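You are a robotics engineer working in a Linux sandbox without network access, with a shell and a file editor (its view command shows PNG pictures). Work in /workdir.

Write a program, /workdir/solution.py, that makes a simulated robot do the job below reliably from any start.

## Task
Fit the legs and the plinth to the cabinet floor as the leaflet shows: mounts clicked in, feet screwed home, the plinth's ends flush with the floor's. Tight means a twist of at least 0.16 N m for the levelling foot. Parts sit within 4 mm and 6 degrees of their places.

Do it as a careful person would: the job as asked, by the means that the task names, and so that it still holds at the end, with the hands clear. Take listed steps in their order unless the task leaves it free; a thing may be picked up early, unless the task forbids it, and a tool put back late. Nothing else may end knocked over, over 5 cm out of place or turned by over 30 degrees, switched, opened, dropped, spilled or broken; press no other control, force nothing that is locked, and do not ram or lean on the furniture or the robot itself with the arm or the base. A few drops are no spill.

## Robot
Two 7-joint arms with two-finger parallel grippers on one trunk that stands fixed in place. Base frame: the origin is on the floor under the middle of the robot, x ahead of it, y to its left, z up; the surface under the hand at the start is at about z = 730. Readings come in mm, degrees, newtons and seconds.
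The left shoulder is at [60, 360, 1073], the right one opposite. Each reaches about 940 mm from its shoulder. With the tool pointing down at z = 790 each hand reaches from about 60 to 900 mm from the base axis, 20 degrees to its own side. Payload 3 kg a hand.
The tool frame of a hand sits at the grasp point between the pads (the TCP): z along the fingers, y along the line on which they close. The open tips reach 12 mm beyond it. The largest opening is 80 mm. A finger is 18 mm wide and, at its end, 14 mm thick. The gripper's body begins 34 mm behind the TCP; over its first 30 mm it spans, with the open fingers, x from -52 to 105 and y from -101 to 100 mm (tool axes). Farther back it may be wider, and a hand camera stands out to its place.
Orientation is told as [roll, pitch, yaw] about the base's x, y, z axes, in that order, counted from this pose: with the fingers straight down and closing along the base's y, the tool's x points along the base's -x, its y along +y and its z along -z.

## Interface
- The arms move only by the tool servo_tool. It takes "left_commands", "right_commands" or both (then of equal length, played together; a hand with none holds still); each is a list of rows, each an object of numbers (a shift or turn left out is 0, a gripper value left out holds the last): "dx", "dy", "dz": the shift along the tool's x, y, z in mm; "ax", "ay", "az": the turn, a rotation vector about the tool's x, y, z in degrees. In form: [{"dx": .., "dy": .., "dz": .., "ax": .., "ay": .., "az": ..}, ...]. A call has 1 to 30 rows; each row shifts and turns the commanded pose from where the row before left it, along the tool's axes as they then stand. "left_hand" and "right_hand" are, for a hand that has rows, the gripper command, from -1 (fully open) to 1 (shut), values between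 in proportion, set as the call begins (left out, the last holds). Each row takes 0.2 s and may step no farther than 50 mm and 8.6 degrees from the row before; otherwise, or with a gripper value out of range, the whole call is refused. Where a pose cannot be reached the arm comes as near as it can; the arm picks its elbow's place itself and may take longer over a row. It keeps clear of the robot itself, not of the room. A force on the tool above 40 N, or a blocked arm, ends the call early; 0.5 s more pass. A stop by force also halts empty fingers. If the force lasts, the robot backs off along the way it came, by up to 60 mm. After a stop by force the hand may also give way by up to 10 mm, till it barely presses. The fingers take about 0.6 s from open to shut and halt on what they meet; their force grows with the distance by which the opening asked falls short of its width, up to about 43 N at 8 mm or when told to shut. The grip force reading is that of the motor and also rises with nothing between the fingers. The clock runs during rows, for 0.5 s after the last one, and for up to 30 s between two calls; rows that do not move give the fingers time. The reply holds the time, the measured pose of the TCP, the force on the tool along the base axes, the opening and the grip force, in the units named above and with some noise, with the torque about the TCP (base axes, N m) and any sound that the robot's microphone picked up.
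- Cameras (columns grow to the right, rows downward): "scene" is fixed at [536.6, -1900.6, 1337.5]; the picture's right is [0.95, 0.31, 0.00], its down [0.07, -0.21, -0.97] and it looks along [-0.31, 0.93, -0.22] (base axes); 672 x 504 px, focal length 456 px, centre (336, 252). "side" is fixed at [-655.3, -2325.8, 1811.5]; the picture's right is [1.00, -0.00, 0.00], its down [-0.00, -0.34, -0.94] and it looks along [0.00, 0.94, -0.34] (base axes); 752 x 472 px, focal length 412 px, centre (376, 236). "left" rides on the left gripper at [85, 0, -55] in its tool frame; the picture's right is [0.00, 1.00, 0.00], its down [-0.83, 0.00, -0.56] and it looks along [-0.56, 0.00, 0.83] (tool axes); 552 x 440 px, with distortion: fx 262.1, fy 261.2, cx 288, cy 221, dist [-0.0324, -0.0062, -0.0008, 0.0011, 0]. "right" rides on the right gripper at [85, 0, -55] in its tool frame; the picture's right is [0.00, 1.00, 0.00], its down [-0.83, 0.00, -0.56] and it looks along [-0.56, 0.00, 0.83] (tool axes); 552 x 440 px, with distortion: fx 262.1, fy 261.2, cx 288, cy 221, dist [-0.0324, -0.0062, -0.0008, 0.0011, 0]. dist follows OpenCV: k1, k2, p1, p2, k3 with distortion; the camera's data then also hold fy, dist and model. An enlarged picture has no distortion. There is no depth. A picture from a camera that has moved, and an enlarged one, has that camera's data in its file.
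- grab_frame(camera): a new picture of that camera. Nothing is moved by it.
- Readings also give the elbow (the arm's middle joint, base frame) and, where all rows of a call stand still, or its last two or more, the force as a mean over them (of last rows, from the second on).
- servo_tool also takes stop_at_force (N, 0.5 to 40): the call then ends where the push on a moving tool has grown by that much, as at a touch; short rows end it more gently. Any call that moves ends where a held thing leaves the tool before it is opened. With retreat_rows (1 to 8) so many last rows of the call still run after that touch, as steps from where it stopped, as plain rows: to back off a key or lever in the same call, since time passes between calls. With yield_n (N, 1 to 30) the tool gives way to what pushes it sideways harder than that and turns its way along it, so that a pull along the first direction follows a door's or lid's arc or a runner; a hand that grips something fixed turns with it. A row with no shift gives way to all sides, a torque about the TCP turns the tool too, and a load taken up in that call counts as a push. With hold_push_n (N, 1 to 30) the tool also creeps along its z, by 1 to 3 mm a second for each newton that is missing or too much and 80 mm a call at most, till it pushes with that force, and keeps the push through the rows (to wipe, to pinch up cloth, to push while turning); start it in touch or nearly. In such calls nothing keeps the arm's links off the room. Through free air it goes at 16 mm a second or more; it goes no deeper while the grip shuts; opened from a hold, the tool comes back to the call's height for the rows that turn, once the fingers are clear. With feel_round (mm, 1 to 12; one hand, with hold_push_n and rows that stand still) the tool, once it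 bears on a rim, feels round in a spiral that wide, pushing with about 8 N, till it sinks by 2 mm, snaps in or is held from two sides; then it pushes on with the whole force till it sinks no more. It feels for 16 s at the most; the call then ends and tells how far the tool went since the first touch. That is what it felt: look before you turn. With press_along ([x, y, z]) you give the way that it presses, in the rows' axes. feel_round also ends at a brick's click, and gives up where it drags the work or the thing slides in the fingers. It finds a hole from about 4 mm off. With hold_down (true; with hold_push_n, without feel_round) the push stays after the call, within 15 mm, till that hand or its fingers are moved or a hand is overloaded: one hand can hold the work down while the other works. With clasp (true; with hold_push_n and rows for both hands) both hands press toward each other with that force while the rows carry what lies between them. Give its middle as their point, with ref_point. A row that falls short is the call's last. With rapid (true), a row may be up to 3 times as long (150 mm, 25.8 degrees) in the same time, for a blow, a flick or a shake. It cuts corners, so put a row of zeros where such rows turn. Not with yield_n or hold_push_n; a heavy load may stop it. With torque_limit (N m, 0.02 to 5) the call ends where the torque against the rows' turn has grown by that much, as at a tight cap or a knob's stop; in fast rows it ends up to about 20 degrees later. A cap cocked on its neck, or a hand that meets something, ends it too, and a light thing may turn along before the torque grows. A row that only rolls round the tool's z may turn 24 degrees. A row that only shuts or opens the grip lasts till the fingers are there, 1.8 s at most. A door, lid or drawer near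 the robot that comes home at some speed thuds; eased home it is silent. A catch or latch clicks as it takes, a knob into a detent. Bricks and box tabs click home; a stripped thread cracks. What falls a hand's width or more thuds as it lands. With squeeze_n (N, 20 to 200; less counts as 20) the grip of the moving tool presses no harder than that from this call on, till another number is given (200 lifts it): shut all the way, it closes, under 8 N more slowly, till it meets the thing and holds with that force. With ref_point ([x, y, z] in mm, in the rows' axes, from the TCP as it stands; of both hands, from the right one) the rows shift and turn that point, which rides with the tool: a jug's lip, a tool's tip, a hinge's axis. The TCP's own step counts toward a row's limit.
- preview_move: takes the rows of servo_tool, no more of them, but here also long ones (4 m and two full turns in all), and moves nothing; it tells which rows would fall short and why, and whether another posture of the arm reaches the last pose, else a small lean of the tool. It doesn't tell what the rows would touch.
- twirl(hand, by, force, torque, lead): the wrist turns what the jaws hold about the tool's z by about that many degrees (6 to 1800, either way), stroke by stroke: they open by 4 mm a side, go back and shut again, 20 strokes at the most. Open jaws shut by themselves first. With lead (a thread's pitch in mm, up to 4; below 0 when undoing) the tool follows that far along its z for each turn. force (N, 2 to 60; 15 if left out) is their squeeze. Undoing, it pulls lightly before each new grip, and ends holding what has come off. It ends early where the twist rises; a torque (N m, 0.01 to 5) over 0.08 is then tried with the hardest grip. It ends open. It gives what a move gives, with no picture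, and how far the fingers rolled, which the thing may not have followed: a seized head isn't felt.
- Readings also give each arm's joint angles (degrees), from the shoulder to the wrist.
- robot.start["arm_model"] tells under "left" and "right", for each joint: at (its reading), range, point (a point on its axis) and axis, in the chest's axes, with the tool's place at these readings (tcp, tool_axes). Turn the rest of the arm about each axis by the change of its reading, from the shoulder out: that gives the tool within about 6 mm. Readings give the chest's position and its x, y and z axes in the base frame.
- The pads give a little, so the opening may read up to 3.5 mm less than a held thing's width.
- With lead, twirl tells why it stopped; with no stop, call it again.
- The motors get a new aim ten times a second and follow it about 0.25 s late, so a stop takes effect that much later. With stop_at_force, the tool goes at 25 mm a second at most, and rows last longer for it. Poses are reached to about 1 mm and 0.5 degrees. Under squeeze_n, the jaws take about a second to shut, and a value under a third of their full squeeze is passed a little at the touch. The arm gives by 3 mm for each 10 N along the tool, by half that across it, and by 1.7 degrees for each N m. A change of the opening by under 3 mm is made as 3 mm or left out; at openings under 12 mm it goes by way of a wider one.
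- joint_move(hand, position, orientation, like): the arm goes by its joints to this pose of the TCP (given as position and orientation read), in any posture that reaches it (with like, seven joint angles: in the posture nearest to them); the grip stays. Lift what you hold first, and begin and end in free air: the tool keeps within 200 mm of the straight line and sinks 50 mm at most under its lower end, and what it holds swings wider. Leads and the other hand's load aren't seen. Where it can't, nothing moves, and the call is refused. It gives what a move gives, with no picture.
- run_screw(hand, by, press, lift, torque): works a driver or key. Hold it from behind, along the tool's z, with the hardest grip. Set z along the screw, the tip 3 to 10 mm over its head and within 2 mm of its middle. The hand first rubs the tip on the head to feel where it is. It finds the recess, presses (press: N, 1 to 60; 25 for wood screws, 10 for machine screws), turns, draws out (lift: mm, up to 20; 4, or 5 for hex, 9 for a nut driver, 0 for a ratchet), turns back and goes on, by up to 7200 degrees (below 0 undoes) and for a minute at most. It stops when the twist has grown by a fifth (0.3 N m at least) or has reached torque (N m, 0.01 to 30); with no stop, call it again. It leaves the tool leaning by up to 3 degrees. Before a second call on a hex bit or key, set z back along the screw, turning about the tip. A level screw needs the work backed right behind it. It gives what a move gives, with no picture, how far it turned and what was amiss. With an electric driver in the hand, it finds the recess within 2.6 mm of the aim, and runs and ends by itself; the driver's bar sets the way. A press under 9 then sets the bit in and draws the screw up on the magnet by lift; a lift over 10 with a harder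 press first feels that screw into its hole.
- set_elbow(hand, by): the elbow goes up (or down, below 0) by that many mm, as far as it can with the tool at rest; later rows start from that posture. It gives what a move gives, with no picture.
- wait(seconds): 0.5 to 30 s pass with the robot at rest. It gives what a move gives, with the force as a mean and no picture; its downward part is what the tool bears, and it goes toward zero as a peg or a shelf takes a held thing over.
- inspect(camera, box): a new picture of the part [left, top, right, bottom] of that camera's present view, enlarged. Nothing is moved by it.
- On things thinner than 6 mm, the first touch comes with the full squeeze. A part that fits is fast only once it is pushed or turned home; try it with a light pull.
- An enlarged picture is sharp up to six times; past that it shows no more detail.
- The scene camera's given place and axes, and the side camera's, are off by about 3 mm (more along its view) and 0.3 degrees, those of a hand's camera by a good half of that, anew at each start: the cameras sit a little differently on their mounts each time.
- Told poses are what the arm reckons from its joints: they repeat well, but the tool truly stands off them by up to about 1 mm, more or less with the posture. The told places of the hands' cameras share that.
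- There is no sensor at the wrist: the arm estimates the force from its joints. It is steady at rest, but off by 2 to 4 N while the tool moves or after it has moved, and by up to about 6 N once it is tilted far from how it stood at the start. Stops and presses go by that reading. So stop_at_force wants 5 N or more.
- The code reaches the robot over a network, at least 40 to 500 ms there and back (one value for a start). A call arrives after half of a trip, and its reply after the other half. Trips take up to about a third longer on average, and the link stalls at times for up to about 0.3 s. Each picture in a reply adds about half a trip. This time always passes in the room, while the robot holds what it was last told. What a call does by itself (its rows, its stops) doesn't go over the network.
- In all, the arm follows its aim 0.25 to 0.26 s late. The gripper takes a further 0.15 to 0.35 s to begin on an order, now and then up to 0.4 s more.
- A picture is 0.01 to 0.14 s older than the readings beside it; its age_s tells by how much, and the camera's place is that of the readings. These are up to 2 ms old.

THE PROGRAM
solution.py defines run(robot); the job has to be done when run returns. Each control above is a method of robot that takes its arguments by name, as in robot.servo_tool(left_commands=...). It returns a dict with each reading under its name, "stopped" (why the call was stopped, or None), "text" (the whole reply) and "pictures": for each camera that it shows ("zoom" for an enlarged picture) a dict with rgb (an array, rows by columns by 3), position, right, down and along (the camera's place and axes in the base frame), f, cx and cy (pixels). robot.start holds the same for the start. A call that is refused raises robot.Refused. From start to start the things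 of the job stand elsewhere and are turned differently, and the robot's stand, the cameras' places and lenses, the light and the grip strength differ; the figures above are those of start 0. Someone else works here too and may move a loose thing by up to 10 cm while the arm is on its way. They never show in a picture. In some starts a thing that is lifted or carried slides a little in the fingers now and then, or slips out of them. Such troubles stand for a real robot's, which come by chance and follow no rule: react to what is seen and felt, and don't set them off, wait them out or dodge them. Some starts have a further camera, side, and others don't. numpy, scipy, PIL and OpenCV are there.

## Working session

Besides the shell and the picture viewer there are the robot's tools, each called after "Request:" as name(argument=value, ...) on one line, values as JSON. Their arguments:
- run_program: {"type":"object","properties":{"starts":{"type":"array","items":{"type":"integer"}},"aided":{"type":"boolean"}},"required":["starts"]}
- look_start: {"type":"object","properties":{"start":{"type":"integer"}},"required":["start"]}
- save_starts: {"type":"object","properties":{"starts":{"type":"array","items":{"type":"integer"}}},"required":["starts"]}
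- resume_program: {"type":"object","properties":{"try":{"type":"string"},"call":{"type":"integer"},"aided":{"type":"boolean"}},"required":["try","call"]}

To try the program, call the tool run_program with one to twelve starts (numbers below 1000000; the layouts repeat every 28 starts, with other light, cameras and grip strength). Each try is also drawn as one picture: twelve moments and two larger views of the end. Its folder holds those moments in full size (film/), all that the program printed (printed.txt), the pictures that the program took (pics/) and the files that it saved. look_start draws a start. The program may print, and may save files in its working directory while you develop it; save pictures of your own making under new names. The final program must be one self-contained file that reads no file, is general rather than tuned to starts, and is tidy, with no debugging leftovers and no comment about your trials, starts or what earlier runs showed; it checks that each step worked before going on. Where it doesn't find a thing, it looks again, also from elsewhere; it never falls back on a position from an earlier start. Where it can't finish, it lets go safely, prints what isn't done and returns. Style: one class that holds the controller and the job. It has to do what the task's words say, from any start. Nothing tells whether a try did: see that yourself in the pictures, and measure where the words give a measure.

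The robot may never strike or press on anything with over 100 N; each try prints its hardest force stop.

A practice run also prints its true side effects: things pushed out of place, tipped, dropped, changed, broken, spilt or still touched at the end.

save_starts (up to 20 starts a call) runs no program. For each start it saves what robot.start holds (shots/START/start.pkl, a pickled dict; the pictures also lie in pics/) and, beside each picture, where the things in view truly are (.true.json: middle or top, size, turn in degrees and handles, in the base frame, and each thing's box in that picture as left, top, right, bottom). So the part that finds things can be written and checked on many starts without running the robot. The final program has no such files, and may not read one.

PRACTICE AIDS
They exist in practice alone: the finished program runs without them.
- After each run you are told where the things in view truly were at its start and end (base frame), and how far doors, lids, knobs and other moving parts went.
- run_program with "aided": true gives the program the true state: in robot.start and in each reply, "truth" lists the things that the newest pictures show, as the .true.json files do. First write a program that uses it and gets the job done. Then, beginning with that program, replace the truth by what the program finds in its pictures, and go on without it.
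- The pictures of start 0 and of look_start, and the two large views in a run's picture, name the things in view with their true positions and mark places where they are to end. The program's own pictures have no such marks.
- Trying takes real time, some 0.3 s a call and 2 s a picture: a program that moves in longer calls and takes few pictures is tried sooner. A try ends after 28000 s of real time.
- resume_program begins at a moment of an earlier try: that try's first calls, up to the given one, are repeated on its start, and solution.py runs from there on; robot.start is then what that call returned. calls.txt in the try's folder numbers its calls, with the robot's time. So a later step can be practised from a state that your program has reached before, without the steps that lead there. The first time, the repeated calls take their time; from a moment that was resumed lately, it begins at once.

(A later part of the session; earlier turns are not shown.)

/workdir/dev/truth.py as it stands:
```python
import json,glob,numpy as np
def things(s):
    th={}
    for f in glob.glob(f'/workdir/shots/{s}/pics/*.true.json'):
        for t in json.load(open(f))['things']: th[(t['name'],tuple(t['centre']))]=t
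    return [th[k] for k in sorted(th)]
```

```bash
cd /workdir && cat dev/p3_find.py dev/p4_plan.py
```

```text
# ---------------------------------------------------------------- finding things

CELL, LAYER = 2.0, 4.0
GRID_X, GRID_Y = np.arange(-60, 1360, CELL), np.arange(-1000, 1000, CELL)


def cells(points):
    """Row and column of the grid under each point."""
    index = np.round((np.atleast_2d(points)[:, :2] - [GRID_X[0], GRID_Y[0]]) / CELL).astype(int)
    return tuple(index.clip(0, [len(GRID_X) - 1, len(GRID_Y) - 1]).T)


def zone(centre, x0, x1, y0, y1):
    """The cells of the grid, short of its borders, within a rectangle that is counted from a centre."""
    x, y = GRID_X[:, None] - centre[0], GRID_Y - centre[1]
    return (x > x0) & (x < x1) & (y > y0) & (y < y1) & (np.abs(GRID_X[:, None] - 650) < 470) & (np.abs(GRID_Y) < 780)


def footprint(corners, grow=0):
    """The cells of the grid under a convex body."""
    out = np.zeros((len(GRID_X), len(GRID_Y)), np.uint8)
    outline = cv2.convexHull(np.int32(np.c_[cells(corners)[::-1]]))
    cv2.fillConvexPoly(out, outline, 1)
    cv2.polylines(out, [outline], True, 1, 1 + grow)
    return out > 0


def placed(things):
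    return [(SHAPES[thing.kind], thing.pose) for thing in things]


def corners(thing):
    return apply(thing.pose, SHAPES[thing.kind].corners)


def middle(thing):
    return apply(thing.pose, SHAPES[thing.kind].middle)


def apart(first, second):
    """The level distance between two points."""
    return float(np.hypot(first[0] - second[0], first[1] - second[1]))


def resting(kind, rotation, spot, level):
    """The pose of a thing that lies turned like this with its middle over a spot."""
    body = SHAPES[kind]
    return pose(rotation, np.r_[spot[:2] - (rotation @ body.middle)[:2], level - (body.corners @ rotation[2]).min()])


def uprighted(kind, at):
    """A pose that leans only by the error of its fit, set straight."""
    if lean(at) > 5:
        return at
    rotation, centre = turn(Z, heading(at[:3, 0])), SHAPES[kind].middle
    return pose(rotation, apply(at, centre) - rotation @ centre)


def clear_pixels(view, bodies):
    """How much each pixel counts: nothing where the hand or these bodies are, little where it looks aslant."""
    covered = np.zeros(view.rgb.shape[:2], np.uint8)
    for body, at in view.blockers + bodies:
        for solid in body.solids:
            cv2.fillConvexPoly(covered, cv2.convexHull(np.int32(project(view, apply(at, solid.corners)))), 1)
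    clear = cv2.erode(1 - covered, np.ones((7, 7), np.uint8), borderValue=0)
    pixels = np.dstack([*np.meshgrid(*map(np.arange, view.size)), np.ones(clear.shape)])
    steepness = -unit(pixels @ np.linalg.inv(view.lens).T) @ view.pose[2, :3]
    return np.float32(clear * np.clip((steepness - 0.55) / 0.3, 0, 1))


def laid_flat(view, image, box, height):
    """An image drawn onto a level plane, over a box (two slices) of the grid."""
    xs, ys = GRID_X[box[0]], GRID_Y[box[1]]
    plane = np.c_[CELL * Y, CELL * X, [xs[0], ys[0], height] - view.pose[:3, 3]]
    return cv2.warpPerspective(image, view.lens @ view.pose[:3, :3].T @ plane, (len(ys), len(xs)),
                               flags=cv2.INTER_LINEAR | cv2.WARP_INVERSE_MAP)


def edge_layers(views, covers):
    """A function that gives, for each level plane above the table, the edges on which the views agree there.

    An edge is stored as the cosine and sine of twice its direction, so that crossing edges cancel.
    """
    images = [(view, np.log(view.rgb.astype(np.float32) + 14), clear_pixels(view, covers)) for view in views]

    @lru_cache(maxsize=None)
    def layer(index):
        total = np.zeros((3, len(GRID_X), len(GRID_Y)), np.float32)
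        for view, image, clear in images:
            (top, bottom), (left, right) = cells(view.pose[:3, 3] + [[-640], [640]])
            box = np.s_[top:bottom + 1, left:right + 1]
            flat, weight = (laid_flat(view, item, box, TABLE + index * LAYER) for item in (image, clear))
            gx, gy = cv2.Sobel(flat, -1, 0, 1), cv2.Sobel(flat, -1, 1, 0)
            xx, yy, xy = (cv2.GaussianBlur(cv2.transform(product, np.ones((1, 3))), (0, 0), 0.7)
                          for product in (gx * gx, gy * gy, gx * gy))
            gain = weight / (cv2.dilate(xx + yy, np.ones((3, 3))) + 0.15)
            total[(slice(None), *box)] += (yy - xx) * gain, -2 * xy * gain, weight
        return total[:2] / (total[2] + 0.2)

    return layer


def match_from_above(layer, kind, at, box):
    """How well a thing's edges, as seen from above, are there when it is shifted to each cell of a box."""
    body, up = SHAPES[kind], at[2, :3]
    facing, other = (normals @ up > 0.03 for normals in (body.faces, body.others))
    index = np.flatnonzero(np.where(body.outline_only, facing ^ other, facing | other)
                           & (np.abs(body.tangents @ up) < 0.86) & (apply(at, body.points)[:, 2] < TABLE + 120))
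    index = index[~hidden(body.solids, body.points[index], 1e5 * up)][::2]
    points, tangents = apply(at, body.points[index]), body.tangents[index] @ at[:3, :3].T
    doubled = 2 * np.arctan2(tangents[:, 1], tangents[:, 0])
    marks = np.c_[np.cos(doubled), np.sin(doubled)]
    marks -= marks.mean(0) * (1 if kind in NEEDED else 0.5)
    marks = np.float32(marks / np.sqrt(len(marks) * np.square(marks).sum()))
    rows, columns = box
    total = np.zeros((rows.stop - rows.start, columns.stop - columns.start), np.float32)
    for (i, j, k), mark in zip(np.round((points - TABLE * Z) / [CELL, CELL, LAYER]).astype(int), marks):
        window = layer(k)[:, rows.start + i:rows.stop + i, columns.start + j:columns.stop + j]
        total += mark[0] * window[0] + mark[1] * window[1]
    return total


def candidates(layer, kind, area, level, count, rests=None):
    """The best few places and poses for a kind of thing that rests on a level within an area of the grid."""
    box = ndimage.find_objects(area.astype(int))[0]
    best, chosen, poses = np.zeros(area[box].shape, np.float32), np.zeros(area[box].shape, int), []
    for rotation, period, step, weight in RESTS[kind][:rests]:
        for yaw in np.arange(0, period, step):
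            poses.append(resting(kind, turn(Z, yaw) @ rotation, np.zeros(2), level))
            score = weight * match_from_above(layer, kind, poses[-1], box) * area[box]
            chosen[score > best] = len(poses) - 1
            best = np.maximum(best, score)
    peaks = np.argwhere((best == ndimage.maximum_filter(best, 25)) & (best > 0.1))
    things = [Record(kind=kind, score=best[i, j], pegs_known=False,
                     pose=shifted(poses[chosen[i, j]], [GRID_X[box[0]][i], GRID_Y[box[1]][j], 0])) for i, j in peaks]
    return sorted(things, key=lambda thing: -thing.score)[:count]


def find_fixture(layer, views, kind, area, level):
    """The one thing of a large kind within an area, or None."""
    things = candidates(layer, kind, area, level, 4)
    slack, reaches = [0.01, 0.01, 1, 2, 2, 0.3], (4, 3, 3)
    if kind == "leaflet":
        slack, reaches = [1, 6, 3, 15, 25, 2], (24, 16, 12, 8, 6, 4, 3)
    for thing in things:
        thing.pose = fit_pose(views, SHAPES[kind], thing.pose, slack, reaches)
        thing.score *= edge_score(views, SHAPES[kind], thing.pose)
    return max((thing for thing in things if thing.score > 0.08), key=lambda thing: thing.score, default=None)


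def find_parts(views, wanted, grounds, covers, doubts):
    """So many loose parts of each kind. Grounds: area, level and how many ways to lie. Doubts: false finds so far."""
    layer, things = edge_layers(views, covers), []
    found = [thing for kind in wanted if wanted[kind] for area, level, rests in grounds
             for thing in candidates(layer, kind, area, level, 12, rests)]
    for thing in found:
        thing.score *= 0.8 ** sum(kind == thing.kind and apart(spot, middle(thing)) < 15 for kind, spot in doubts)
    for thing in sorted(found, key=lambda thing: -thing.score):
        if (thing.score > 0.18 and sum(other.kind == thing.kind for other in things) < wanted[thing.kind]
                and all(apart(middle(thing), middle(other)) > 34 for other in things)):
            at = fit_pose(views, SHAPES[thing.kind], thing.pose, [1, 1, 8, 3, 3, 1], (5, 4, 3, 3))
            thing.pose = uprighted(thing.kind, at)
            things.append(thing)
    return things


def best_fit(view, kind, starts, slack, axes=np.eye(3), enough=0.8):
    """The best pose that the fits from these starts give, and its score."""
    best = starts[0], 0.0
    for start in starts:
        at = fit_pose([view], SHAPES[kind], start, slack, (6, 4, 3, 2, 2, 1.2, 0.8, 0.6), axes)
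        best = max(best, (at, edge_score([view], SHAPES[kind], at)), key=lambda fit: fit[1])
        if best[1] > enough:
            break
    return best


# ---------------------------------------------------------------- room for the hand

MARGINS = {14: 0.0, 8: 0.5, 4: 1.5, 2: 4.0}

# Where a part may be gripped: a point, the closing line (None: any across its axis), the width and a cost.
GRIPS = {
    "mount": [((0, 0, z), axis, width, cost) for z, width, cost in ((14.5, 30, 0), (1.5, 52, 5)) for axis in (X, Y)],
    "clip": [((0, 0, 9), Y, 37.4, 0), ((13.4, 0, 9), X, 64, 5)],
    "leg": [((0, 0, 66), None, 29, 0), ((0, 0, 48), None, 29, 0.7), ((0, 0, 32), None, 29, 1.5)],
    "foot": [((0, 0, 8), None, 46, 0)],
    "plinth": [((0, y, 69), X, 10, abs(y) / 20) for y in range(-120, 121, 20)],
}


def box_points(boxes, spacing):
    clouds = []
    for box in boxes:
        steps = [np.linspace(low, high, int((high - low) / spacing) + 2) for low, high in box.reshape(3, 2)]
        grid = np.stack(np.meshgrid(*steps), -1).reshape(-1, 3)
        clouds.append(grid[((grid == box[::2]) | (grid == box[1::2])).any(1)])
    return np.vstack(clouds)


@lru_cache(maxsize=None)
def finger_points(gap):
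    return box_points(finger_boxes(gap), 4)


PALM = np.vstack([box_points(PALM_BOXES, 8)] + [np.c_[circle(46), np.full(32, z)] for z in range(-200, -105, 10)])
BOWL = np.array([turn(Z, yaw) @ turn(Y, dip) @ X for dip in range(0, 91, 10) for yaw in range(0, 360, 10 + dip // 3)])


def wrist_centre(tool, shoulder):
    """Where the forearm ends: beside the tool's axis, on the side of the shoulder."""
    hub = tool[:3, 3] - 207 * tool[:3, 2]
    return hub + 88 * unit(shoulder - hub - (shoulder - hub) @ tool[:3, 2] * tool[:3, 2])


def arm_points(tool, shoulder):
    """Points on the hand behind the fingers, on the wrist and under the end of the forearm."""
    wrist = wrist_centre(tool, shoulder)
    inward = unit(unit(shoulder - wrist) + 0.15 * Z)
    across = unit(np.cross(tool[:3, 2], inward))
    centres = wrist + np.array([-45 * across, 0 * across, 45 * across, 60 * inward, 120 * inward])
    return np.vstack([apply(tool, PALM), (centres[:, None] + 56 * BOWL).reshape(-1, 3)])


def height_maps(centre, bodies):
    """The height of all that stands on the table, and the same grown sideways by each margin.

    Beyond the workplace round the centre, the room counts as taken.
    """
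    heights = np.where(np.abs(GRID_Y - centre[1]) > 600, TABLE + 240, TABLE) + 700 * (GRID_X[:, None] > centre[0] + 400)
    heights = heights.astype(np.float32)
    for body, at in bodies:
        for solid in body.solids:
            points = apply(at, solid.corners)
            rows, columns = cells(points)
            box = np.s_[rows.min():rows.max() + 1, columns.min():columns.max() + 1]
            top = np.full(heights[box].shape, points[:, 2].max())
            for normal, offset in zip(solid.normals @ at[:3, :3].T, solid.offsets):
                if normal[2] > 0.2:
                    rest = offset + normal @ at[:3, 3] - normal[0] * GRID_X[box[0], None] - normal[1] * GRID_Y[box[1]]
                    top = np.minimum(top, rest / normal[2])
            heights[box] = np.maximum(heights[box], top * footprint(points)[box])
    discs = {margin: cv2.getStructuringElement(cv2.MORPH_ELLIPSE, (margin + 1, margin + 1)) for margin in MARGINS}
    return {0: heights, **{margin: cv2.dilate(heights, disc) for margin, disc in discs.items()}}


def crowding(room, points):
    """The cost of the margin that these points keep from everything; endless if they keep none."""
    under = cells(points)
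    return next((cost for margin, cost in MARGINS.items() if (points[:, 2] > room[margin][under] + 1).all()), np.inf)


def closing_lines(thing, axis):
    """The directions, either way round, in which the fingers may close on a part."""
    rotation = thing.pose[:3, :3]
    if axis is not None:
        lines = [rotation @ axis, -rotation @ axis]
    else:
        level = unit(np.cross(rotation[:, 2], Z)) if 1 < lean(thing.pose) < 179 else rotation[:, 0]
        lines = [turn(rotation[:, 2], degrees) @ level for degrees in range(0, 360, 15)]
    return [line for line in lines if abs(line[2]) < 0.55]


def grasps(thing, most_slant):
    """The ways to grip a part with the tool at most that far off its axis. Back: the way out."""
    up = thing.pose[:3, 2]
    for point, axis, width, cost in GRIPS[thing.kind]:
        for closing in closing_lines(thing, axis):
            back = unit(Z - closing[2] * closing)
            coaxial = np.degrees(np.arctan2(np.cross(back, up) @ closing, back @ up))
            for pitch in wrapped(coaxial, 7.5) + np.arange(-60, 61, 7.5):
                along = turn(closing, pitch) @ -back
                slant = np.degrees(np.arccos(np.clip(-along @ up, -1, 1)))
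                if slant <= most_slant:
                    tool = pose(np.c_[np.cross(closing, along), closing, along], apply(thing.pose, point))
                    yield Record(tool=tool, back=back, width=width, cost=cost + 0.03 * slant + 4 * abs(closing[2]))


def grips_cleanly(thing, tool, grasp):
    """Whether the hand comes down round a part, and closes, without touching it anywhere but at the grip."""
    points = np.vstack([finger_points(grasp.width + 2), finger_points(min(grasp.width + 14, 80)), PALM[PALM[:, 2] > -60]])
    local = inverse(thing.pose)
    points = apply(local @ tool, points[np.linalg.norm(points, axis=1) < 90])
    return not hidden(SHAPES[thing.kind].solids, points, 1e5 * local[:3, :3] @ grasp.back, grow=0.8).any()
```

```bash
cd /workdir && sed -n 1,320p dev/p5_ctrl.py
```

```text
# ---------------------------------------------------------------- the job

CRUISE = TABLE + 220
PARKED = {hand: tool_pose([330, 560 * SIDE[hand], 1120], -80 * SIDE[hand]) for hand in HANDS}
SURVEY = [(480, 450, 70, False), (480, 150, 70, False), (725, 150, 100, True), (725, 450, 100, True)]

# For each part: how far above home it meets its seat's rim, the push that it needs, how far the tool may slant.
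FITS = {"mount": (10.6, 30, 16), "clip": (21.0, 30, 16), "leg": (21.0, 8, 31), "foot": (13.0, 6, 1)}
POKES = [(0, 0)] + [0.65 * ring * turn(Z, 60 * k / ring)[:2, 0] for ring in (1, 2) for k in range(6 * ring)]
FOOT_TWIST, FOOT_PITCH = 0.25, 3


class Fitter:
    """Drives the two arms and does the job. A step that goes wrong raises RuntimeError and is tried afresh."""

    def __init__(self, robot):
        self.robot = robot
        self.reading = robot.start
        chest = np.array(robot.start["chest position"], float)
        self.shoulder = {hand: chest + robot.start["arm_model"][hand]["point"][0] for hand in HANDS}
        self.wide = {hand: make_view(robot.start["pictures"][hand]) for hand in HANDS}
        self.aim = {hand: self.tool(hand) for hand in HANDS}
        self.hand = "left"
        self.floor = self.plinth = self.held = None
        self.fixtures, self.loose, self.doubts, self.setbacks, self.sounds = [], [], [], [], []
        self.fitted = [{} for _ in SEATS]
        self.surveys = 0

    # ------------------------------------------------------------ moving the working hand

    def command(self, name, **arguments):
        self.reading = getattr(self.robot, name)(**arguments)
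        self.sounds += [line for line in self.reading["text"].splitlines() if line.startswith("heard")]
        dbg_reply(self, name, arguments)  #DBG
        return self.reading["stopped"]

    def tool(self, hand=None):
        hand = hand or self.hand
        angles = Rotation.from_euler("xyz", self.reading[hand + "_orientation"], degrees=True)
        return pose(angles.as_matrix() @ DOWN, self.reading[hand + "_position"])

    def gap(self, hand=None):
        return self.reading[(hand or self.hand) + "_finger_gap"]

    def wrist_yaw(self, hand, tool):
        """The tool's yaw, counted the way round that the wrist can turn, and the angle left to the wrist's stops."""
        midway = heading(tool[:3, 3] - self.shoulder[hand]) - 45 * SIDE[hand]
        off = wrapped(yaw_and_tilt(tool)[0] - midway)
        return midway + off, 164 - abs(off)

    def path(self, goals, step=45.0, turn_step=7.5):
        """The poses on straight lines from the present aim through the goals."""
        poses = [self.aim[self.hand]]
        for goal in goals:
            start = poses[-1]
            (yaw0, _), (yaw1, _) = self.wrist_yaw(self.hand, start), self.wrist_yaw(self.hand, goal)
            tilt0, tilt1 = yaw_and_tilt(start)[1], yaw_and_tilt(goal)[1]
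            swing = wrapped(yaw1 - yaw0) if abs(wrapped(yaw1 - yaw0)) < 8 else yaw1 - yaw0
            count = int(max(distance(start, goal) / step, np.hypot(swing, np.linalg.norm(tilt1 - tilt0)) / turn_step)) + 1
            poses += [tool_pose(start[:3, 3] + share * (goal - start)[:3, 3], yaw0 + share * swing,
                                tilt0 + share * (tilt1 - tilt0)) for share in np.arange(1, count + 1) / count]
        return poses

    def rows(self, poses):
        steps = [inverse(before) @ after for before, after in zip(poses, poses[1:])]
        rows = [dict(zip(ROW_KEYS, np.r_[step[:3, 3], turn_between(np.eye(4), step)].tolist())) for step in steps]
        return {self.hand + "_commands": rows}

    def servo(self, poses, opening=None, **options):
        """Plays the poses and keeps track of the arm's aim, which rows count from; it is never told."""
        if opening is not None:
            options[self.hand + "_hand"] = float(np.clip(1 - opening / 40, -1, 1))
        stopped = self.command("servo_tool", **self.rows(poses), **options)
        aim, tool = poses[-1], self.tool()
        if "stop_at_force" in options or "hold_push_n" in options:
            pressing = max(self.reading[self.hand + "_ft_force"][2], 0) if not stopped else 0
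            self.aim[self.hand] = shifted(aim, (tool[2, 3] - aim[2, 3] - 0.36 * pressing) * Z)
            if apart(aim[:3, 3], tool[:3, 3]) > 4:
                self.aim[self.hand] = tool
        elif stopped or distance(aim, tool) > 1.5 or angle(aim, tool) > 1.2:
            self.aim[self.hand] = tool
        else:
            self.aim[self.hand] = pose(turn(turn_between(aim, tool), 0.3) @ aim[:3, :3], (0.7 * aim + 0.3 * tool)[:3, 3])
        return stopped

    def move(self, *goals, step=45.0, opening=None):
        """Goes through the poses in straight lines."""
        poses = self.path(goals, step)
        for first in range(0, len(poses) - 1, 30):
            stopped = self.servo(poses[first:first + 31], opening)
            if stopped:
                raise RuntimeError(f"a move was stopped: {stopped}")
        if distance(self.tool(), goals[-1]) > 8 or angle(self.tool(), goals[-1]) > 5:
            self.setbacks.append(goals[-1])
            raise RuntimeError("the arm fell short")

    def rise(self, by, **options):
        self.move(shifted(self.aim[self.hand], by * Z), **options)

    def lower(self, goal, step=2.0):
        """Goes down till it touches; returns how far above the goal that is."""
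        step = max(step, distance(self.aim[self.hand], goal) / 29)
        self.servo(self.path([goal], step), stop_at_force=8)
        return self.tool()[2, 3] - goal[2, 3]

    def press(self, force, rows=8):
        aim = self.aim[self.hand]
        self.servo([aim] * (rows + 1), hold_push_n=force, press_along=(-aim[2, :3]).tolist())

    def set_fingers(self, opening):
        self.servo([self.aim[self.hand]] * 7, opening)

    def travel(self, hand, goal, opening=None):
        """Takes a hand up, over everything and down to a pose. The other hand is parked first."""
        if hand != self.hand:
            self.travel(self.hand, PARKED[self.hand], 80)
            self.hand = hand
        start = self.aim[hand]
        if distance(start, goal) < 25 and angle(start, goal) < 20:
            return self.move(goal, opening=opening)
        room = self.room() if self.floor else None
        for height, depth in ((CRUISE, None), (CRUISE, 470), (CRUISE + 110, None), (CRUISE + 110, 470)):
            route = [shifted(end, max(height - end[2, 3], 0) * Z) for end in (start, goal)]
            if depth:
                route[1:1] = [tool_pose([depth, *end[1:3, 3]], yaw_and_tilt(end)[0]) for end in route]
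            poses = self.path(route, 30)[len(self.path(route[:1], 30)):]
            if room and any(self.crowding(room, hand, tool, 80, self.held) > MARGINS[8] for tool in poses):
                continue
            poses = self.path(route + [goal], 150, 25)
            if "short" not in self.robot.preview_move(**self.rows(poses[:31]))["text"]:
                return self.move(*route, goal, opening=opening)
        self.setbacks.append(goal)
        raise RuntimeError("no free way for the hand")

    # ------------------------------------------------------------ looking

    def look(self, target=None, span=None, hand=None):
        """A picture by a hand's camera: the whole, or enlarged to that span round a target."""
        hand = hand or self.hand
        if target is None:
            view = make_view(self.robot.grab_frame(camera=hand)["pictures"][hand])
        else:
            wide = self.wide[hand]
            wide.pose = self.tool(hand) @ CAMERA
            depth = max(apply(inverse(wide.pose), target)[2], 40)
            size = np.clip(span * wide.lens[1, 1] / depth / wide.size[1], 1 / 6, 1) * wide.size
            corner = np.clip(project(wide, target)[0] - size / 2, 0, wide.size - size)
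            box = [int(round(value)) for value in (*corner, *(corner + size))]
            view = make_view(self.robot.inspect(camera=hand, box=box)["pictures"]["zoom"])
        view.blockers = [(box_body(np.vstack([finger_boxes(self.gap(each)), PALM_BOXES[:1]])), self.tool(each))
                         for each in sorted({hand, self.hand})]
        return view

    def survey(self):
        """Finds all things on the table, from other viewpoints each time."""
        views, shift = [], np.array([[0, 0, 0], [-45, 55, 0], [25, -55, 0]])[self.surveys % 3]
        self.surveys += 1
        for hand in sorted(HANDS, key=lambda hand: hand != self.hand):
            for x, y, slope, facing_back in SURVEY:
                self.travel(hand, viewpoint([x, y * SIDE[hand], TABLE] + shift, 450, slope, 0, facing_back), 80)
                views.append(self.look())
        if not self.floor:
            self.find_fixtures(views)
        centre, fitted = middle(self.floor), self.assembly()
        grounds = [(self.workplace(), TABLE + 1, None)]
        for board in self.fixtures[1:]:
            under = footprint(corners(board))
            grounds += [(under, TABLE + 7, 1), (under, corners(board)[:, 2].max(), None)]
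        covers = placed([self.plinth, self.fixtures[0]] + fitted)
        covers += [(box_body(JIG_RIM), self.floor.pose)]
        grounds.append((zone(centre, -75, 75, -135, 135), FLOOR_TOP, None))
        wanted = {kind: count - sum(thing.kind == kind for thing in fitted) for kind, count in NEEDED.items()}
        before, self.loose = self.loose, find_parts(views, wanted, grounds, covers, self.doubts)
        for index, thing in enumerate(self.loose):
            self.loose[index] = next((old for old in before if old.kind == thing.kind and abs(lean(old.pose) - lean(thing.pose)) < 15
                                      and apart(middle(old), middle(thing)) < 6), thing)
        dbg_things(self)  #DBG

    def workplace(self):
        """The cells of the table round the floor."""
        return zone(middle(self.floor), -380, 385, -560, 560) & ~footprint(corners(self.fixtures[0]), 10)

    def find_fixtures(self, views):
        """Finds the floor, the leaflet, the plinth and the boards that hold parts."""
        layer = edge_layers(views, [])
        floor = find_fixture(layer, views, "floor", zone((0, 0), 350, 900, -450, 450), FLOOR_TOP - 8)
        leaflet = floor and find_fixture(layer, views, "leaflet", zone(middle(floor), 150, 400, -600, 600), TABLE + 2)
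        if not leaflet:
            raise RuntimeError("the floor or the leaflet wasn't seen")
        area = zone(middle(floor), -380, 385, -560, 560) & ~footprint(corners(leaflet), 10) & ~footprint(corners(floor), 30)
        plinth = find_fixture(layer, views, "plinth", area & zone(middle(floor), -300, 300, -300, 300), TABLE + 6)
        if not plinth:
            raise RuntimeError("the plinth wasn't seen")
        boards = [find_fixture(layer, views, kind, area, TABLE) for kind in ("mount board", "leg board")]
        self.floor, self.plinth, self.fixtures = floor, plinth, [leaflet] + [board for board in boards if board]
        for thing, height in zip([floor, *self.fixtures[1:]], (FLOOR_TOP, TABLE, TABLE)):
            thing.pose[2, 3] = height

    def examine(self, thing):
        """Fits a loose part's pose in an enlarged picture, trying all the ways that it may lie."""
        kind, view = thing.kind, self.look(middle(thing), 115)
        view.blockers += placed([other for other in self.standing() if other is not thing and other.kind != "leaflet"])
        upright = lean(thing.pose) < 5
        starts = [thing.pose @ pose(turn(Z, spin)) for spin in (range(0, 90, 15) if kind == "leg" else [0])]
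        at, score = best_fit(view, kind, starts, [0.5, 0.5, 10, 4, 4, 1.5] if upright else [8, 8, 10, 4, 4, 2], enough=0.9)
        dbg_fit(view, "examine", kind, at, score, thing.pose)  #DBG
        if score < SURE[kind]:
            level = corners(thing)[:, 2].min()
            starts = [resting(kind, turn(Z, yaw) @ rotation, middle(thing), level)
                      for rotation, period, step, _ in RESTS[kind] for yaw in np.arange(0, period, min(2 * step, period))]
            other = best_fit(view, kind, starts, [6, 6, 12, 6, 6, 2], enough=0.9)
            dbg_fit(view, "examine-all", kind, *other, thing.pose)  #DBG
            if other[1] > score + 0.08:
                (at, score), thing.pegs_known = other, False
        if score < SEEN[kind]:
            self.doubts.append((kind, middle(thing)))
            self.setbacks.append(self.tool())
            self.loose = [other for other in self.loose if other is not thing]
            raise RuntimeError(f"a {kind} isn't where it was")
        thing.pose = uprighted(kind, at)
        self.settle(thing, view)

    def settle(self, thing, view):
        """Takes the camera's error of depth out of a part's pose: it rests on the table or a board, or in a hole."""
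        ground = height_maps(middle(self.floor), placed([self.floor] + self.fixtures[1:]))[0][cells(middle(thing))][0]
        levels = np.array([TABLE] if ground == TABLE else [TABLE + 7 * (lean(thing.pose) < 5), ground])
        misses = levels - corners(thing)[:, 2].min()
        miss, ray = misses[np.abs(misses).argmin()], middle(thing) - view.pose[:3, 3]
        if abs(miss) < 4.5:
            thing.pose = shifted(thing.pose, miss * ray / ray[2])

    def see_held(self, view):
        """Fits the held part's pose in the hand; it may have slid."""
        held, tool = self.held, self.tool()
        centre = pose(position=SHAPES[held.kind].middle)
        starts = [tool @ shifted(held.grip, [dx, 0, dz]) for dx, dz in ((0, 0), (0, 7), (7, 0), (-7, 0), (0, -7), (0, 14))]
        starts += [tool @ pose(turn(Y, swing)) @ held.grip for swing in (12, -12, 25, -25)]
        spin = 0.01 if held.kind == "foot" else 6 if held.kind == "leg" else 2
        at, score = best_fit(view, held.kind, starts, [1.5, 5, spin, 4, 2, 4], tool[:3, :3], SURE[held.kind])
        dbg_fit(view, "held", held.kind, at, score, starts[0])  #DBG
        if score < SEEN[held.kind]:
            raise RuntimeError(f"the {held.kind} isn't in the hand as it should be")
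        held.grip = inverse(tool) @ at

    def see_pegs(self):
        """Shows the held mount to the parked hand's camera, to tell which way its pegs run."""
        other = next(hand for hand in HANDS if hand != self.hand)
        eye = PARKED[other] @ CAMERA
        ahead = unit(eye[:3, 2] * [1, 1, 0])
        yaw = heading(ahead) + 90 * np.round((yaw_and_tilt(self.tool())[0] - heading(ahead)) / 90)
        if self.wrist_yaw(self.hand, tool_pose(eye[:3, 3] + 450 * ahead, yaw))[1] < 35:
            yaw += 180
        part = pose(turn(np.cross(ahead, Z), -20), eye[:3, 3] + 450 * ahead - 200 * Z)
        rotations = [part @ pose(turn(Z, heading(ahead) + spin)) @ inverse(self.held.grip) for spin in range(0, 360, 90)]
        self.travel(self.hand, min(rotations, key=lambda tool: abs(wrapped(yaw_and_tilt(tool)[0] - yaw))))
        self.check_grip()
        view = self.look(part[:3, 3], 100, other)
        starts = [self.tool() @ self.held.grip @ pose(turn(Z, spin)) for spin in (0, 90)]
        fits = [best_fit(view, "mount", [shifted(start, dz * Z) for dz in (0, -6, 6)], [2, 2, 2, 5, 5, 5], enough=0.7)
                for start in starts]
        first = max(fits, key=lambda fit: fit[1])[0]
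        first = first if angle(first, starts[0]) < 45 else first @ pose(turn(Z, -90))
        scores = [edge_score([view], PEGS, first @ pose(turn(Z, spin))) for spin in (0, 90)]
        dbg_fit(view, f"pegs {np.round(scores, 2)}", "mount", first @ pose(turn(Z, 90 * (scores[1] > scores[0]))), fits[0][1], starts[0])  #DBG
        if abs(scores[0] - scores[1]) < 0.15:
            raise RuntimeError("the mount's pegs weren't seen")
        self.held.grip = self.held.grip @ pose(turn(Z, 90 * (scores[1] > scores[0])))
        self.held.pegs_known = True

    # ------------------------------------------------------------ planning

    def assembly(self):
        return [thing for seat in self.fitted for thing in seat.values()]

    def standing(self):
        things = [self.floor, self.plinth] + self.fixtures + self.loose + self.assembly()
        return [thing for thing in things if thing is not self.held]

    def room(self, without=(), extra=()):
        things = [thing for thing in self.standing() if not any(thing is other for other in without)]
        return height_maps(middle(self.floor), placed(things + list(extra)) + [(JIG, self.floor.pose), (STAND, self.stand)])

    @property
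    def stand(self):
        return self.plinth.pose

    def crowding(self, room, hand, tool, gap, held=None):
        points = [arm_points(tool, self.shoulder[hand]) - 2 * Z, apply(tool, finger_points(min(gap, 80)))]
        if held:
            points.append(apply(tool @ held.grip, SHAPES[held.kind].skin))
        return crowding(room, np.vstack(points))

    def strain(self, hand, tool):
        """The cost of a pose for the arm: endless out of reach, and raised where things went wrong before."""
        stretch = np.linalg.norm(wrist_centre(tool, self.shoulder[hand]) - self.shoulder[hand])
        spare = self.wrist_yaw(hand, tool)[1] if 255 < stretch < 716 else 0
        if spare < 15:
            return np.inf
        setbacks = sum(apart(tool[:3, 3], other[:3, 3]) < 40 and angle(tool, other) < 25 for other in self.setbacks)
        return (max(stretch - 680, 0) / 25 + max(330 - stretch, 0) / 50 + max(90 - spare, 0) / 100
                + 0.02 * (180 - lean(tool)) + 1.5 * setbacks)

    def placing(self, room, hand, grip, width, targets, like=None):
        """The cost and the best of the target poses for a part that the hand holds with this grip."""
        tools = [target @ inverse(grip) for target in targets]
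        costs = [self.strain(hand, tool) + (0 if like is None else 0.03 * angle(like, tool) + 0.02 * distance(like, tool))
                 for tool in tools]
        best = np.inf, None
        for index in np.argsort(costs):
            if costs[index] >= best[0]:
                break
            cost = costs[index] + self.crowding(room, hand, tools[index], width + 10)
            best = min(best, (cost, targets[index]), key=lambda option: option[0])
        return best

    def plan(self, thing, targets, most_slant, like=None, room=None):
        """The best way to grip a part so that it can be put in one of the target poses, or None."""
        room = room or self.room([thing])
```

```bash
cd /workdir && sed -n 320,610p dev/p5_ctrl.py; cat dev/p9_run.py dev/x_dbg.py; cat dev/all.py
```

```text
        room = room or self.room([thing])
        options = [(grasp.cost + self.strain(hand, grasp.tool) + 0.3 * (hand != self.hand)
                    + (0 if like is None else 0.03 * angle(like, grasp.tool)), hand, grasp)
                   for grasp in grasps(thing, most_slant) for hand in HANDS]
        best, least, since = None, np.inf, 0
        for cost, hand, grasp in sorted(options, key=lambda option: option[0]):
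            if cost >= least or since > 30:
                break
            for rise in (0, 3, 6, 8.5):
                tool = shifted(grasp.tool, rise * grasp.back)
                way = [shifted(tool, out * grasp.back) for out in ((0, 20, 40, 60) if grasp.back[2] < 0.998 else (0,))]
                total = cost + 0.15 * rise + max(self.crowding(room, hand, each, grasp.width + 14) for each in way)
                if total < least and grips_cleanly(thing, tool, grasp):
                    total += self.placing(room, hand, inverse(tool) @ thing.pose, grasp.width, targets)[0] if targets else 0
                    since += best is not None
                    if total < least:
                        least, best = total, Record(cost=total, thing=thing, hand=hand, tool=tool, back=grasp.back,
                                                    width=grasp.width)
        return best

    def free_spots(self, thing, hands):
        """Places on the open table, in easy reach of these hands, to set a part down."""
        free = ndimage.distance_transform_edt(self.room([thing])[0] <= TABLE) * CELL
        near = {hand: np.hypot(GRID_X[:, None] - at[0], GRID_Y - at[1]) for hand, at in self.shoulder.items()}
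        easy = {hand: (away > 350) & (away < 740) for hand, away in near.items()}
        usable = zone(middle(self.floor), -325, 100, -510, 510) & (free > 45) & np.any([easy[hand] for hand in hands], 0)
        worth = (np.minimum(free, 85) + 12 * (easy["left"] & easy["right"]) + 0.01 * GRID_X[:, None]
                 - 0.02 * np.abs(GRID_Y - middle(thing)[1])) * usable
        spots = []
        while len(spots) < 6 and worth.max() > 0:
            row, column = np.unravel_index(worth.argmax(), worth.shape)
            spots.append(np.array([GRID_X[row], GRID_Y[column]]))
            worth[np.hypot(GRID_X[:, None] - spots[-1][0], GRID_Y - spots[-1][1]) < 70] = 0
        return spots

    def homes(self, kind, seat):
        """The poses in which a part sits right on a seat."""
        place = self.floor.pose @ pose(position=(*SEATS[seat], 0))
        if "mount" in self.fitted[seat]:
            place = pose(place[:3, :3], self.fitted[seat]["mount"].pose[:3, 3])
        height, yaws = {"mount": (0, (90, 270)), "clip": (PLATE, (180,)), "leg": (PLATE, range(0, 360, 90)),
                        "foot": (PLATE + LEG_LENGTH, range(0, 360, 15))}[kind]
        return [place @ pose(turn(Z, yaw), height * Z) for yaw in yaws]

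    # ------------------------------------------------------------ handling parts

    def check_grip(self):
        if abs(self.gap() - self.held.width + 1) > 4.5:
            raise RuntimeError(f"the {self.held.kind} isn't between the fingers")

    def pick(self, plan, targets, most_slant):
        """Looks at a part from close by and takes it up. False if the look leaves no way to take it."""
        thing = plan.thing
        for _ in range(3):
            dbg_plan(plan)  #DBG
            self.travel(plan.hand, shifted(plan.tool, 65 * plan.back), 80)
            self.examine(thing)
            before, plan = plan, self.plan(thing, targets, most_slant, like=plan.tool)
            if not plan:
                return False
            if plan.hand == before.hand and angle(plan.tool, before.tool) < 25:
                break
        self.travel(plan.hand, shifted(plan.tool, 65 * plan.back), plan.width + 14)
        above = max(corners(thing)[:, 2].max() - plan.tool[2, 3] + 22, 30)
        self.move(shifted(plan.tool, above * plan.back), step=10)
        for _ in range(2):
            if self.lower(plan.tool, step=5) < 1.5:
                break
        else:
            self.setbacks.append(plan.tool)
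            raise RuntimeError(f"the fingers met something on the way to a {thing.kind}")
        self.set_fingers(0)
        self.loose = [other for other in self.loose if other is not thing]
        self.held, thing.grip, thing.width = thing, inverse(plan.tool) @ thing.pose, plan.width
        self.check_grip()
        self.rise(40, step=10)
        self.check_grip()
        return True

    def bring(self, targets, height, aside=0.0):
        """Carries the held part over the best of its target poses, and that far away from the camera; returns it."""
        held, room = self.held, self.room()
        like = self.tool() if min(apart(self.tool()[:3, 3], target[:3, 3]) for target in targets) < 70 else None
        target = self.placing(room, self.hand, held.grip, held.width, targets, like)[1]
        if target is None:
            raise RuntimeError(f"the hand has no room to put the {held.kind} in place")
        tool = target @ inverse(held.grip)
        self.travel(self.hand, shifted(tool, height * Z - aside * unit(tool[:3, 0] * [1, 1, 0])))
        self.check_grip()
        return target

    def release(self):
        """Opens the fingers and lifts them off; returns the part."""
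        thing = self.held
        thing.pose = self.tool() @ thing.grip
        self.aim[self.hand] = self.tool()
        self.set_fingers(thing.width + 10)
        self.held = None
        self.rise(65, step=15)
        return thing

    def set_down(self, targets):
        """Sets the held part down on the table."""
        held = self.held
        self.bring(targets, 50)
        self.see_held(self.look(apply(self.tool() @ held.grip, SHAPES[held.kind].middle), 115))
        goal = self.bring(targets, 40) @ inverse(held.grip)
        self.move(shifted(goal, 8 * Z), step=10)
        self.lower(shifted(goal, -6 * Z))
        self.loose.append(self.release())
        self.examine(held)

    def table_poses(self, thing, hands, rotation=np.eye(3)):
        return [resting(thing.kind, turn(Z, yaw) @ rotation, spot, TABLE)
                for spot in self.free_spots(thing, hands) for yaw in range(0, 360, 30)]

    def fetch(self, thing, hands=HANDS):
        """Sets a part down in the clear, in reach of these hands and as upright as one move allows."""
        for rotation, *_ in sorted(RESTS[thing.kind], key=lambda rest: lean(rest[0])):
            if lean(rotation) < lean(thing.pose) + 10:
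                targets = self.table_poses(thing, hands, rotation)
                plan = targets and self.plan(thing, targets, 180)
                if plan:
                    if self.pick(plan, targets, 180):
                        self.set_down(targets)
                    return True
        return False

    def make_way(self, things, hands=HANDS):
        """Fetches one of these parts, or else a neighbour that is in the hand's way."""
        neighbours = [other for other in self.loose if any(0 < apart(middle(other), middle(thing)) < 150 for thing in things)]
        if not (any(self.fetch(thing, hands) for thing in things) or any(self.fetch(thing) for thing in things + neighbours)):
            raise RuntimeError("no part that is needed can be gripped")

    def recover(self):
        """Gets the hand clear and empty: what it holds is lowered onto the open table."""
        self.aim[self.hand] = self.tool()
        held = self.held if self.held and self.gap() > 4 else None
        self.held = None
        if held:
            self.rise(max(CRUISE - self.tool()[2, 3], 0), step=20)
            held.pose = self.tool() @ held.grip
            for spot in self.free_spots(held, [self.hand])[:1]:
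                self.travel(self.hand, tool_pose([*spot, TABLE + 110], yaw_and_tilt(self.tool())[0]))
                self.lower(shifted(self.aim[self.hand], -96 * Z))
            self.set_fingers(self.gap() + 12)
        self.rise(max(CRUISE - self.tool()[2, 3], 0), step=20)

    # ------------------------------------------------------------ fitting

    def sight(self, seat, homes):
        """Sees the held part and its seat in one picture, so that the camera's errors cancel; returns the home."""
        held, stack = self.held, self.fitted[seat]
        under = {"mount": self.floor, "foot": stack.get("leg")}.get(held.kind, stack.get("mount"))
        for _ in range(3):
            home = self.bring(homes, FITS[held.kind][0] + 35, 30)
            rim = home[:3, 3] + (21 * Z if under.kind == "mount" else 0)
            part = apply(self.tool() @ held.grip, SHAPES[held.kind].middle * (held.kind != "leg"))
            view, grip = self.look((rim + part) / 2, 125), held.grip
            self.see_held(view)
            if distance(grip, held.grip) < 6 and angle(grip, held.grip) < 7:
                break
        view.blockers += [(SHAPES[held.kind], self.tool() @ held.grip)]
        view.blockers += placed(thing for thing in self.assembly() if thing is not under)
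        starts = [shifted(under.pose, [dx, dy, 0]) for dx, dy in ((0, 0), (4, 0), (-4, 0), (0, 4), (0, -4))]
        slack = [0.05, 0.05, 0.3, 3, 3, 3] if under is self.floor else [0.3, 0.3, 0.5, 3, 3, 3]
        at, score = best_fit(view, under.kind, starts, slack, enough=SURE[under.kind])
        dbg_fit(view, "seat", under.kind, at, score, under.pose)  #DBG
        if score < SEEN[under.kind]:
            raise RuntimeError(f"the seat for a {held.kind} wasn't seen")
        return shifted(home, apply(at @ inverse(under.pose), rim) - rim), unit(rim - view.pose[:3, 3])

    def insert(self, home, ray):
        """Lowers the held part into its seat, feeling for the way in if it lands on the rim, and pushes it home."""
        kind = self.held.kind
        rim, push, _ = FITS[kind]
        goal = home @ inverse(self.held.grip)
        self.move(shifted(goal, (rim + 14) * Z), shifted(goal, (rim + 4) * Z), step=10)
        for _ in range(2):
            height = self.lower(shifted(goal, -4 * Z)) - 4
            if height < rim + 2.5:
                break
        dbg(f"touch at {height:.2f} (rim {rim})")  #DBG
        if height > rim - 2.5:
            # The picture leaves the depth along the line of sight in doubt; the touch tells it.
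            goal = shifted(goal, np.clip(height - rim - TOUCH_BIAS[kind], -2, 2) * ray / ray[2])
            touch = self.tool()[2, 3]
            for poke in POKES:
                spot = pose(goal[:3, :3], [*(goal[:2, 3] + poke), touch + 1.5])
                self.move(shifted(self.aim[self.hand], (touch + 2 - self.aim[self.hand][2, 3]) * Z), spot, spot)
                self.press(push, 6)
                dbg(f"poke {np.round(poke, 2)} {np.round(self.tool()[:3, 3] - goal[:3, 3], 2)}")  #DBG
                if self.tool()[2, 3] < touch - 2.5:
                    break
            else:
                raise RuntimeError(f"the {kind} found no way in")
        self.press(push, 10)
        dbg(f"pressed {np.round(self.tool()[:3, 3] - goal[:3, 3], 2)}")  #DBG

    def screw_home(self):
        for _ in range(5):
            stopped = self.command("twirl", hand=self.hand, by=720, force=20, torque=FOOT_TWIST, lead=FOOT_PITCH)
            self.aim[self.hand] = self.tool()
            if stopped:
                break
        if "torque" not in str(stopped):
            raise RuntimeError("the foot didn't come tight")

    def fit_part(self, kind):
        """One try to fit the next part of a kind, or to bring one to where it can be taken."""
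        seats = [seat for seat in (FRONT if kind == "clip" else range(len(SEATS))) if kind not in self.fitted[seat]]
        homes, slant = self.homes(kind, seats[0]), FITS[kind][2]
        things = [thing for thing in self.loose if thing.kind == kind]
        if not things:
            raise RuntimeError(f"no {kind} was seen")

        def targets(thing):
            return homes + [home @ pose(turn(Z, 90)) for home in homes if kind == "mount" and not thing.pegs_known]

        plans = [plan for plan in (self.plan(thing, targets(thing), slant) for thing in things) if plan]
        if not plans:
            hands = [hand for hand in HANDS if apart(self.shoulder[hand], homes[0][:3, 3]) < 785]
            return self.make_way(things, hands or HANDS)
        plan = min(plans, key=lambda plan: plan.cost)
        thing = plan.thing
        if not self.pick(plan, targets(thing), slant):
            return
        if kind == "mount" and not thing.pegs_known:
            self.see_pegs()
        room = self.room()
        seat = next((seat for seat in seats
                     if self.placing(room, self.hand, thing.grip, thing.width, self.homes(kind, seat))[0] < 6), seats[0])
        if self.placing(room, self.hand, thing.grip, thing.width, self.homes(kind, seat))[1] is None:
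            return self.set_down(self.table_poses(thing, [self.hand]))
        home, ray = self.sight(seat, self.homes(kind, seat))
        self.sounds = []
        self.insert(home, ray)
        if kind == "foot":
            self.screw_home()
        self.release()
        view = self.look(apply(home, SHAPES[kind].middle), 115)
        view.blockers += placed(self.assembly())
        at, score = best_fit(view, kind, [home], [2, 2, 2, 1, 1, 4])
        dbg_fit(view, f"fitted {self.sounds}", kind, at, score, home)  #DBG
        thing.pose = home
        self.fitted[seat][kind] = thing

    def bring_near(self):
        """Fetches one leg or foot that the hands couldn't take once the legs stand in the way. True if there is none."""
        later = [Record(kind=kind, pose=self.homes(kind, seat)[0]) for kind in ("leg", "foot") for seat in range(len(SEATS))]
        room = self.room(self.loose, later)
        plans = [(thing, self.plan(thing, [], FITS[thing.kind][2], room=room)) for thing in self.loose
                 if apart(middle(thing), middle(self.floor)) > 0]
        awkward = [thing for thing, plan in plans if not plan or plan.cost > 3]
        dbg(f"awkward {[(t.kind, np.round(middle(t)).tolist(), p and round(p.cost, 1)) for t, p in plans if not p or p.cost > 2]}")  #DBG
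        awkward.sort(key=lambda thing: (thing.kind != "leg", middle(thing)[0]))
        return not any(self.fetch(thing) for thing in awkward)

    def persist(self, what, step, done):
        """Repeats a step till it is done; after a setback the table is surveyed again."""
        setbacks = 0
        for _ in range(40):
            try:
                if setbacks and not self.fresh:
                    self.recover()
                    self.survey()
                    self.fresh = True
                if step() or done():
                    return
            except (RuntimeError, self.robot.Refused) as trouble:
                print(f"{what}: {trouble}")
                setbacks, self.fresh = setbacks + 1, False
                if setbacks > 8:
                    break
        raise TimeoutError(what)

    def count(self, kind):
        return sum(kind in seat for seat in self.fitted)

    def work(self):
        for self.hand in reversed(HANDS):
            self.move(shifted(self.tool(), (PARKED[self.hand][2, 3] - self.tool()[2, 3]) * Z), PARKED[self.hand], opening=80)
        self.persist("survey", self.survey, lambda: self.floor)
        for kind, count in NEEDED.items():
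            if kind == "leg":
                self.persist("fetching", self.bring_near, lambda: False)
            self.persist(kind, lambda: self.fit_part(kind), lambda: self.count(kind) == count)
        self.travel(self.hand, PARKED[self.hand])


def run(robot):
    fitter = Fitter(robot)
    try:
        fitter.work()
    except TimeoutError as failure:
        print("gave up at", failure)

import pickle,time
DBG=Record(n=0,t=0.0,calls=0,truth={},t0=time.time())
def dbg(m): print(f"[{DBG.t:5.0f}s] {m}",flush=True)
def ps(T): return f"{np.round(T[:3,3],1).tolist()} yaw {heading(T[:3,0]):.1f} lean {lean(T):.1f}"
def dbg_reply(s,name,a):
    r=s.reading; DBG.t=r['time']; h=s.hand
    extra=[x[:150] for x in r['text'].split('\n') if not x.startswith(('left_','right_','chest','time','left joints','right joints')) and 'changed by as much' not in x]
    if extra or name=='twirl': dbg(f"  {name} {h} {r[h+'_position']} F{r[h+'_ft_force']} gap {r[h+'_finger_gap']} {extra}")
def dbg_things(s):
    dbg('floor '+ps(s.floor.pose)+' plinth '+ps(s.plinth.pose))
    dbg(' '.join(f"{t.kind}({middle(t)[0]:.0f},{middle(t)[1]:.0f},{middle(t)[2]:.0f}{',l%d'%lean(t.pose) if lean(t.pose)>5 else ''};{t.score:.2f})" for t in sorted(s.loose,key=lambda t:t.kind)))
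def dbg_plan(p):
    y,t=yaw_and_tilt(p.tool); dbg(f"pick {p.thing.kind} {np.round(middle(p.thing)).tolist()} lean {lean(p.thing.pose):.0f} {p.hand} yaw {y:.0f} tilt {np.linalg.norm(t):.0f} z {p.tool[2,3]:.1f} cost {p.cost:.1f} real {time.time()-DBG.t0:.0f}")
def dbg_fit(v,tag,kind,at,score,start):
    DBG.n+=1
    im=(((v.rgb/255.)**0.6*255)).astype(np.uint8)[:,:,::-1].copy()
    f=match_edges(v,SHAPES[kind],at,1.0)
    if f:
        for p,m,c in zip(project(v,f.points),f.miss,f.clarity):
            col=(0,255,0) if abs(m)<max(0.3,f.grain) and c>0.4 else (0,0,255) if c>0.4 else (255,128,0)
            cv2.circle(im,(int(p[0]*16),int(p[1]*16)),16,col,-1,cv2.LINE_AA,4)
    cv2.putText(im,f"{tag[:20]} {kind} {score:.2f}",(4,34),0,0.6,(0,255,255),2)
    cv2.imwrite(f"f{DBG.n:03d}.jpg",im)
    w=Record(**vars(v)); w.blurred={}; w.rgb=cv2.imencode('.png',v.rgb)[1]
    w.blockers=[(Record(solids=[Record(corners=q.corners,normals=q.normals,offsets=q.offsets) for q in b.solids]),T) for b,T in v.blockers]
    pickle.dump((w,tag,kind,at,score,start),open(f"f{DBG.n:03d}.pkl",'wb'))
    dbg(f"  f{DBG.n:03d} {tag} {kind} {score:.2f} d{np.round(apply(at,SHAPES[kind].middle)-apply(start,SHAPES[kind].middle),1).tolist()} r{np.round(turn_between(start,at),1).tolist()}")
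import glob,json,pickle,time,sys
DEBUG=0
for f in sorted(glob.glob('/workdir/dev/p[0-8]_*.py')): exec(compile(open(f).read(),f,'exec'))
sys.path.insert(0,'/workdir/dev')
from truth import things as true_things
KIND={'leg mount':'mount','plinth clip':'clip','cabinet leg':'leg','levelling foot':'foot','plinth board':'plinth'}
def true_parts(s):
    out=[]
    for t in true_things(s%28):
        k=KIND.get(t['name'])
        if k:
            R=turn(Z,t['yaw']-90*(k=='clip')+90*(k=='plinth')); c=np.array(t['centre'])
            out.append(Record(kind=k,centre=c,tilt=t['tilt'],pose=pose(R,c-R@SHAPES[k].middle),yaw=t['yaw']))
    return out
def load_view(f):
    d=json.load(open(f[:-4]+'.json')); d['rgb']=cv2.imread(f)[:,:,::-1].copy(); return make_view(d)
def survey_views(run,skip=0):
    fs=sorted(f for f in glob.glob(f'/workdir/runs/{run}/pics/*.png') if ('left' in f or 'right' in f) and '/000_' not in f)[skip:skip+8]
    out=[]
    for f in fs:
        v=load_view(f); v.hand='left' if 'left' in f else 'right'
        v.blockers=[(box_body(np.vstack([finger_boxes(80),PALM_BOXES[:1]])),v.pose@inverse(CAMERA))]
        out.append(v)
    return out
def ps(T): return f"{np.round(T[:3,3],1)} yaw {heading(T[:3,0]):.1f} lean {lean(T):.1f}"
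def sheet(ims,cols,out,sc=1):
    H=max(i.shape[0] for i in ims);W=max(i.shape[1] for i in ims); rows=(len(ims)+cols-1)//cols
    o=np.zeros((H*rows,W*cols,3),np.uint8)
    for k,i in enumerate(ims): o[k//cols*H:k//cols*H+i.shape[0],k%cols*W:k%cols*W+i.shape[1]]=i
    if sc!=1: o=cv2.resize(o,None,fx=sc,fy=sc,interpolation=cv2.INTER_AREA)
    cv2.imwrite(out,o)
```

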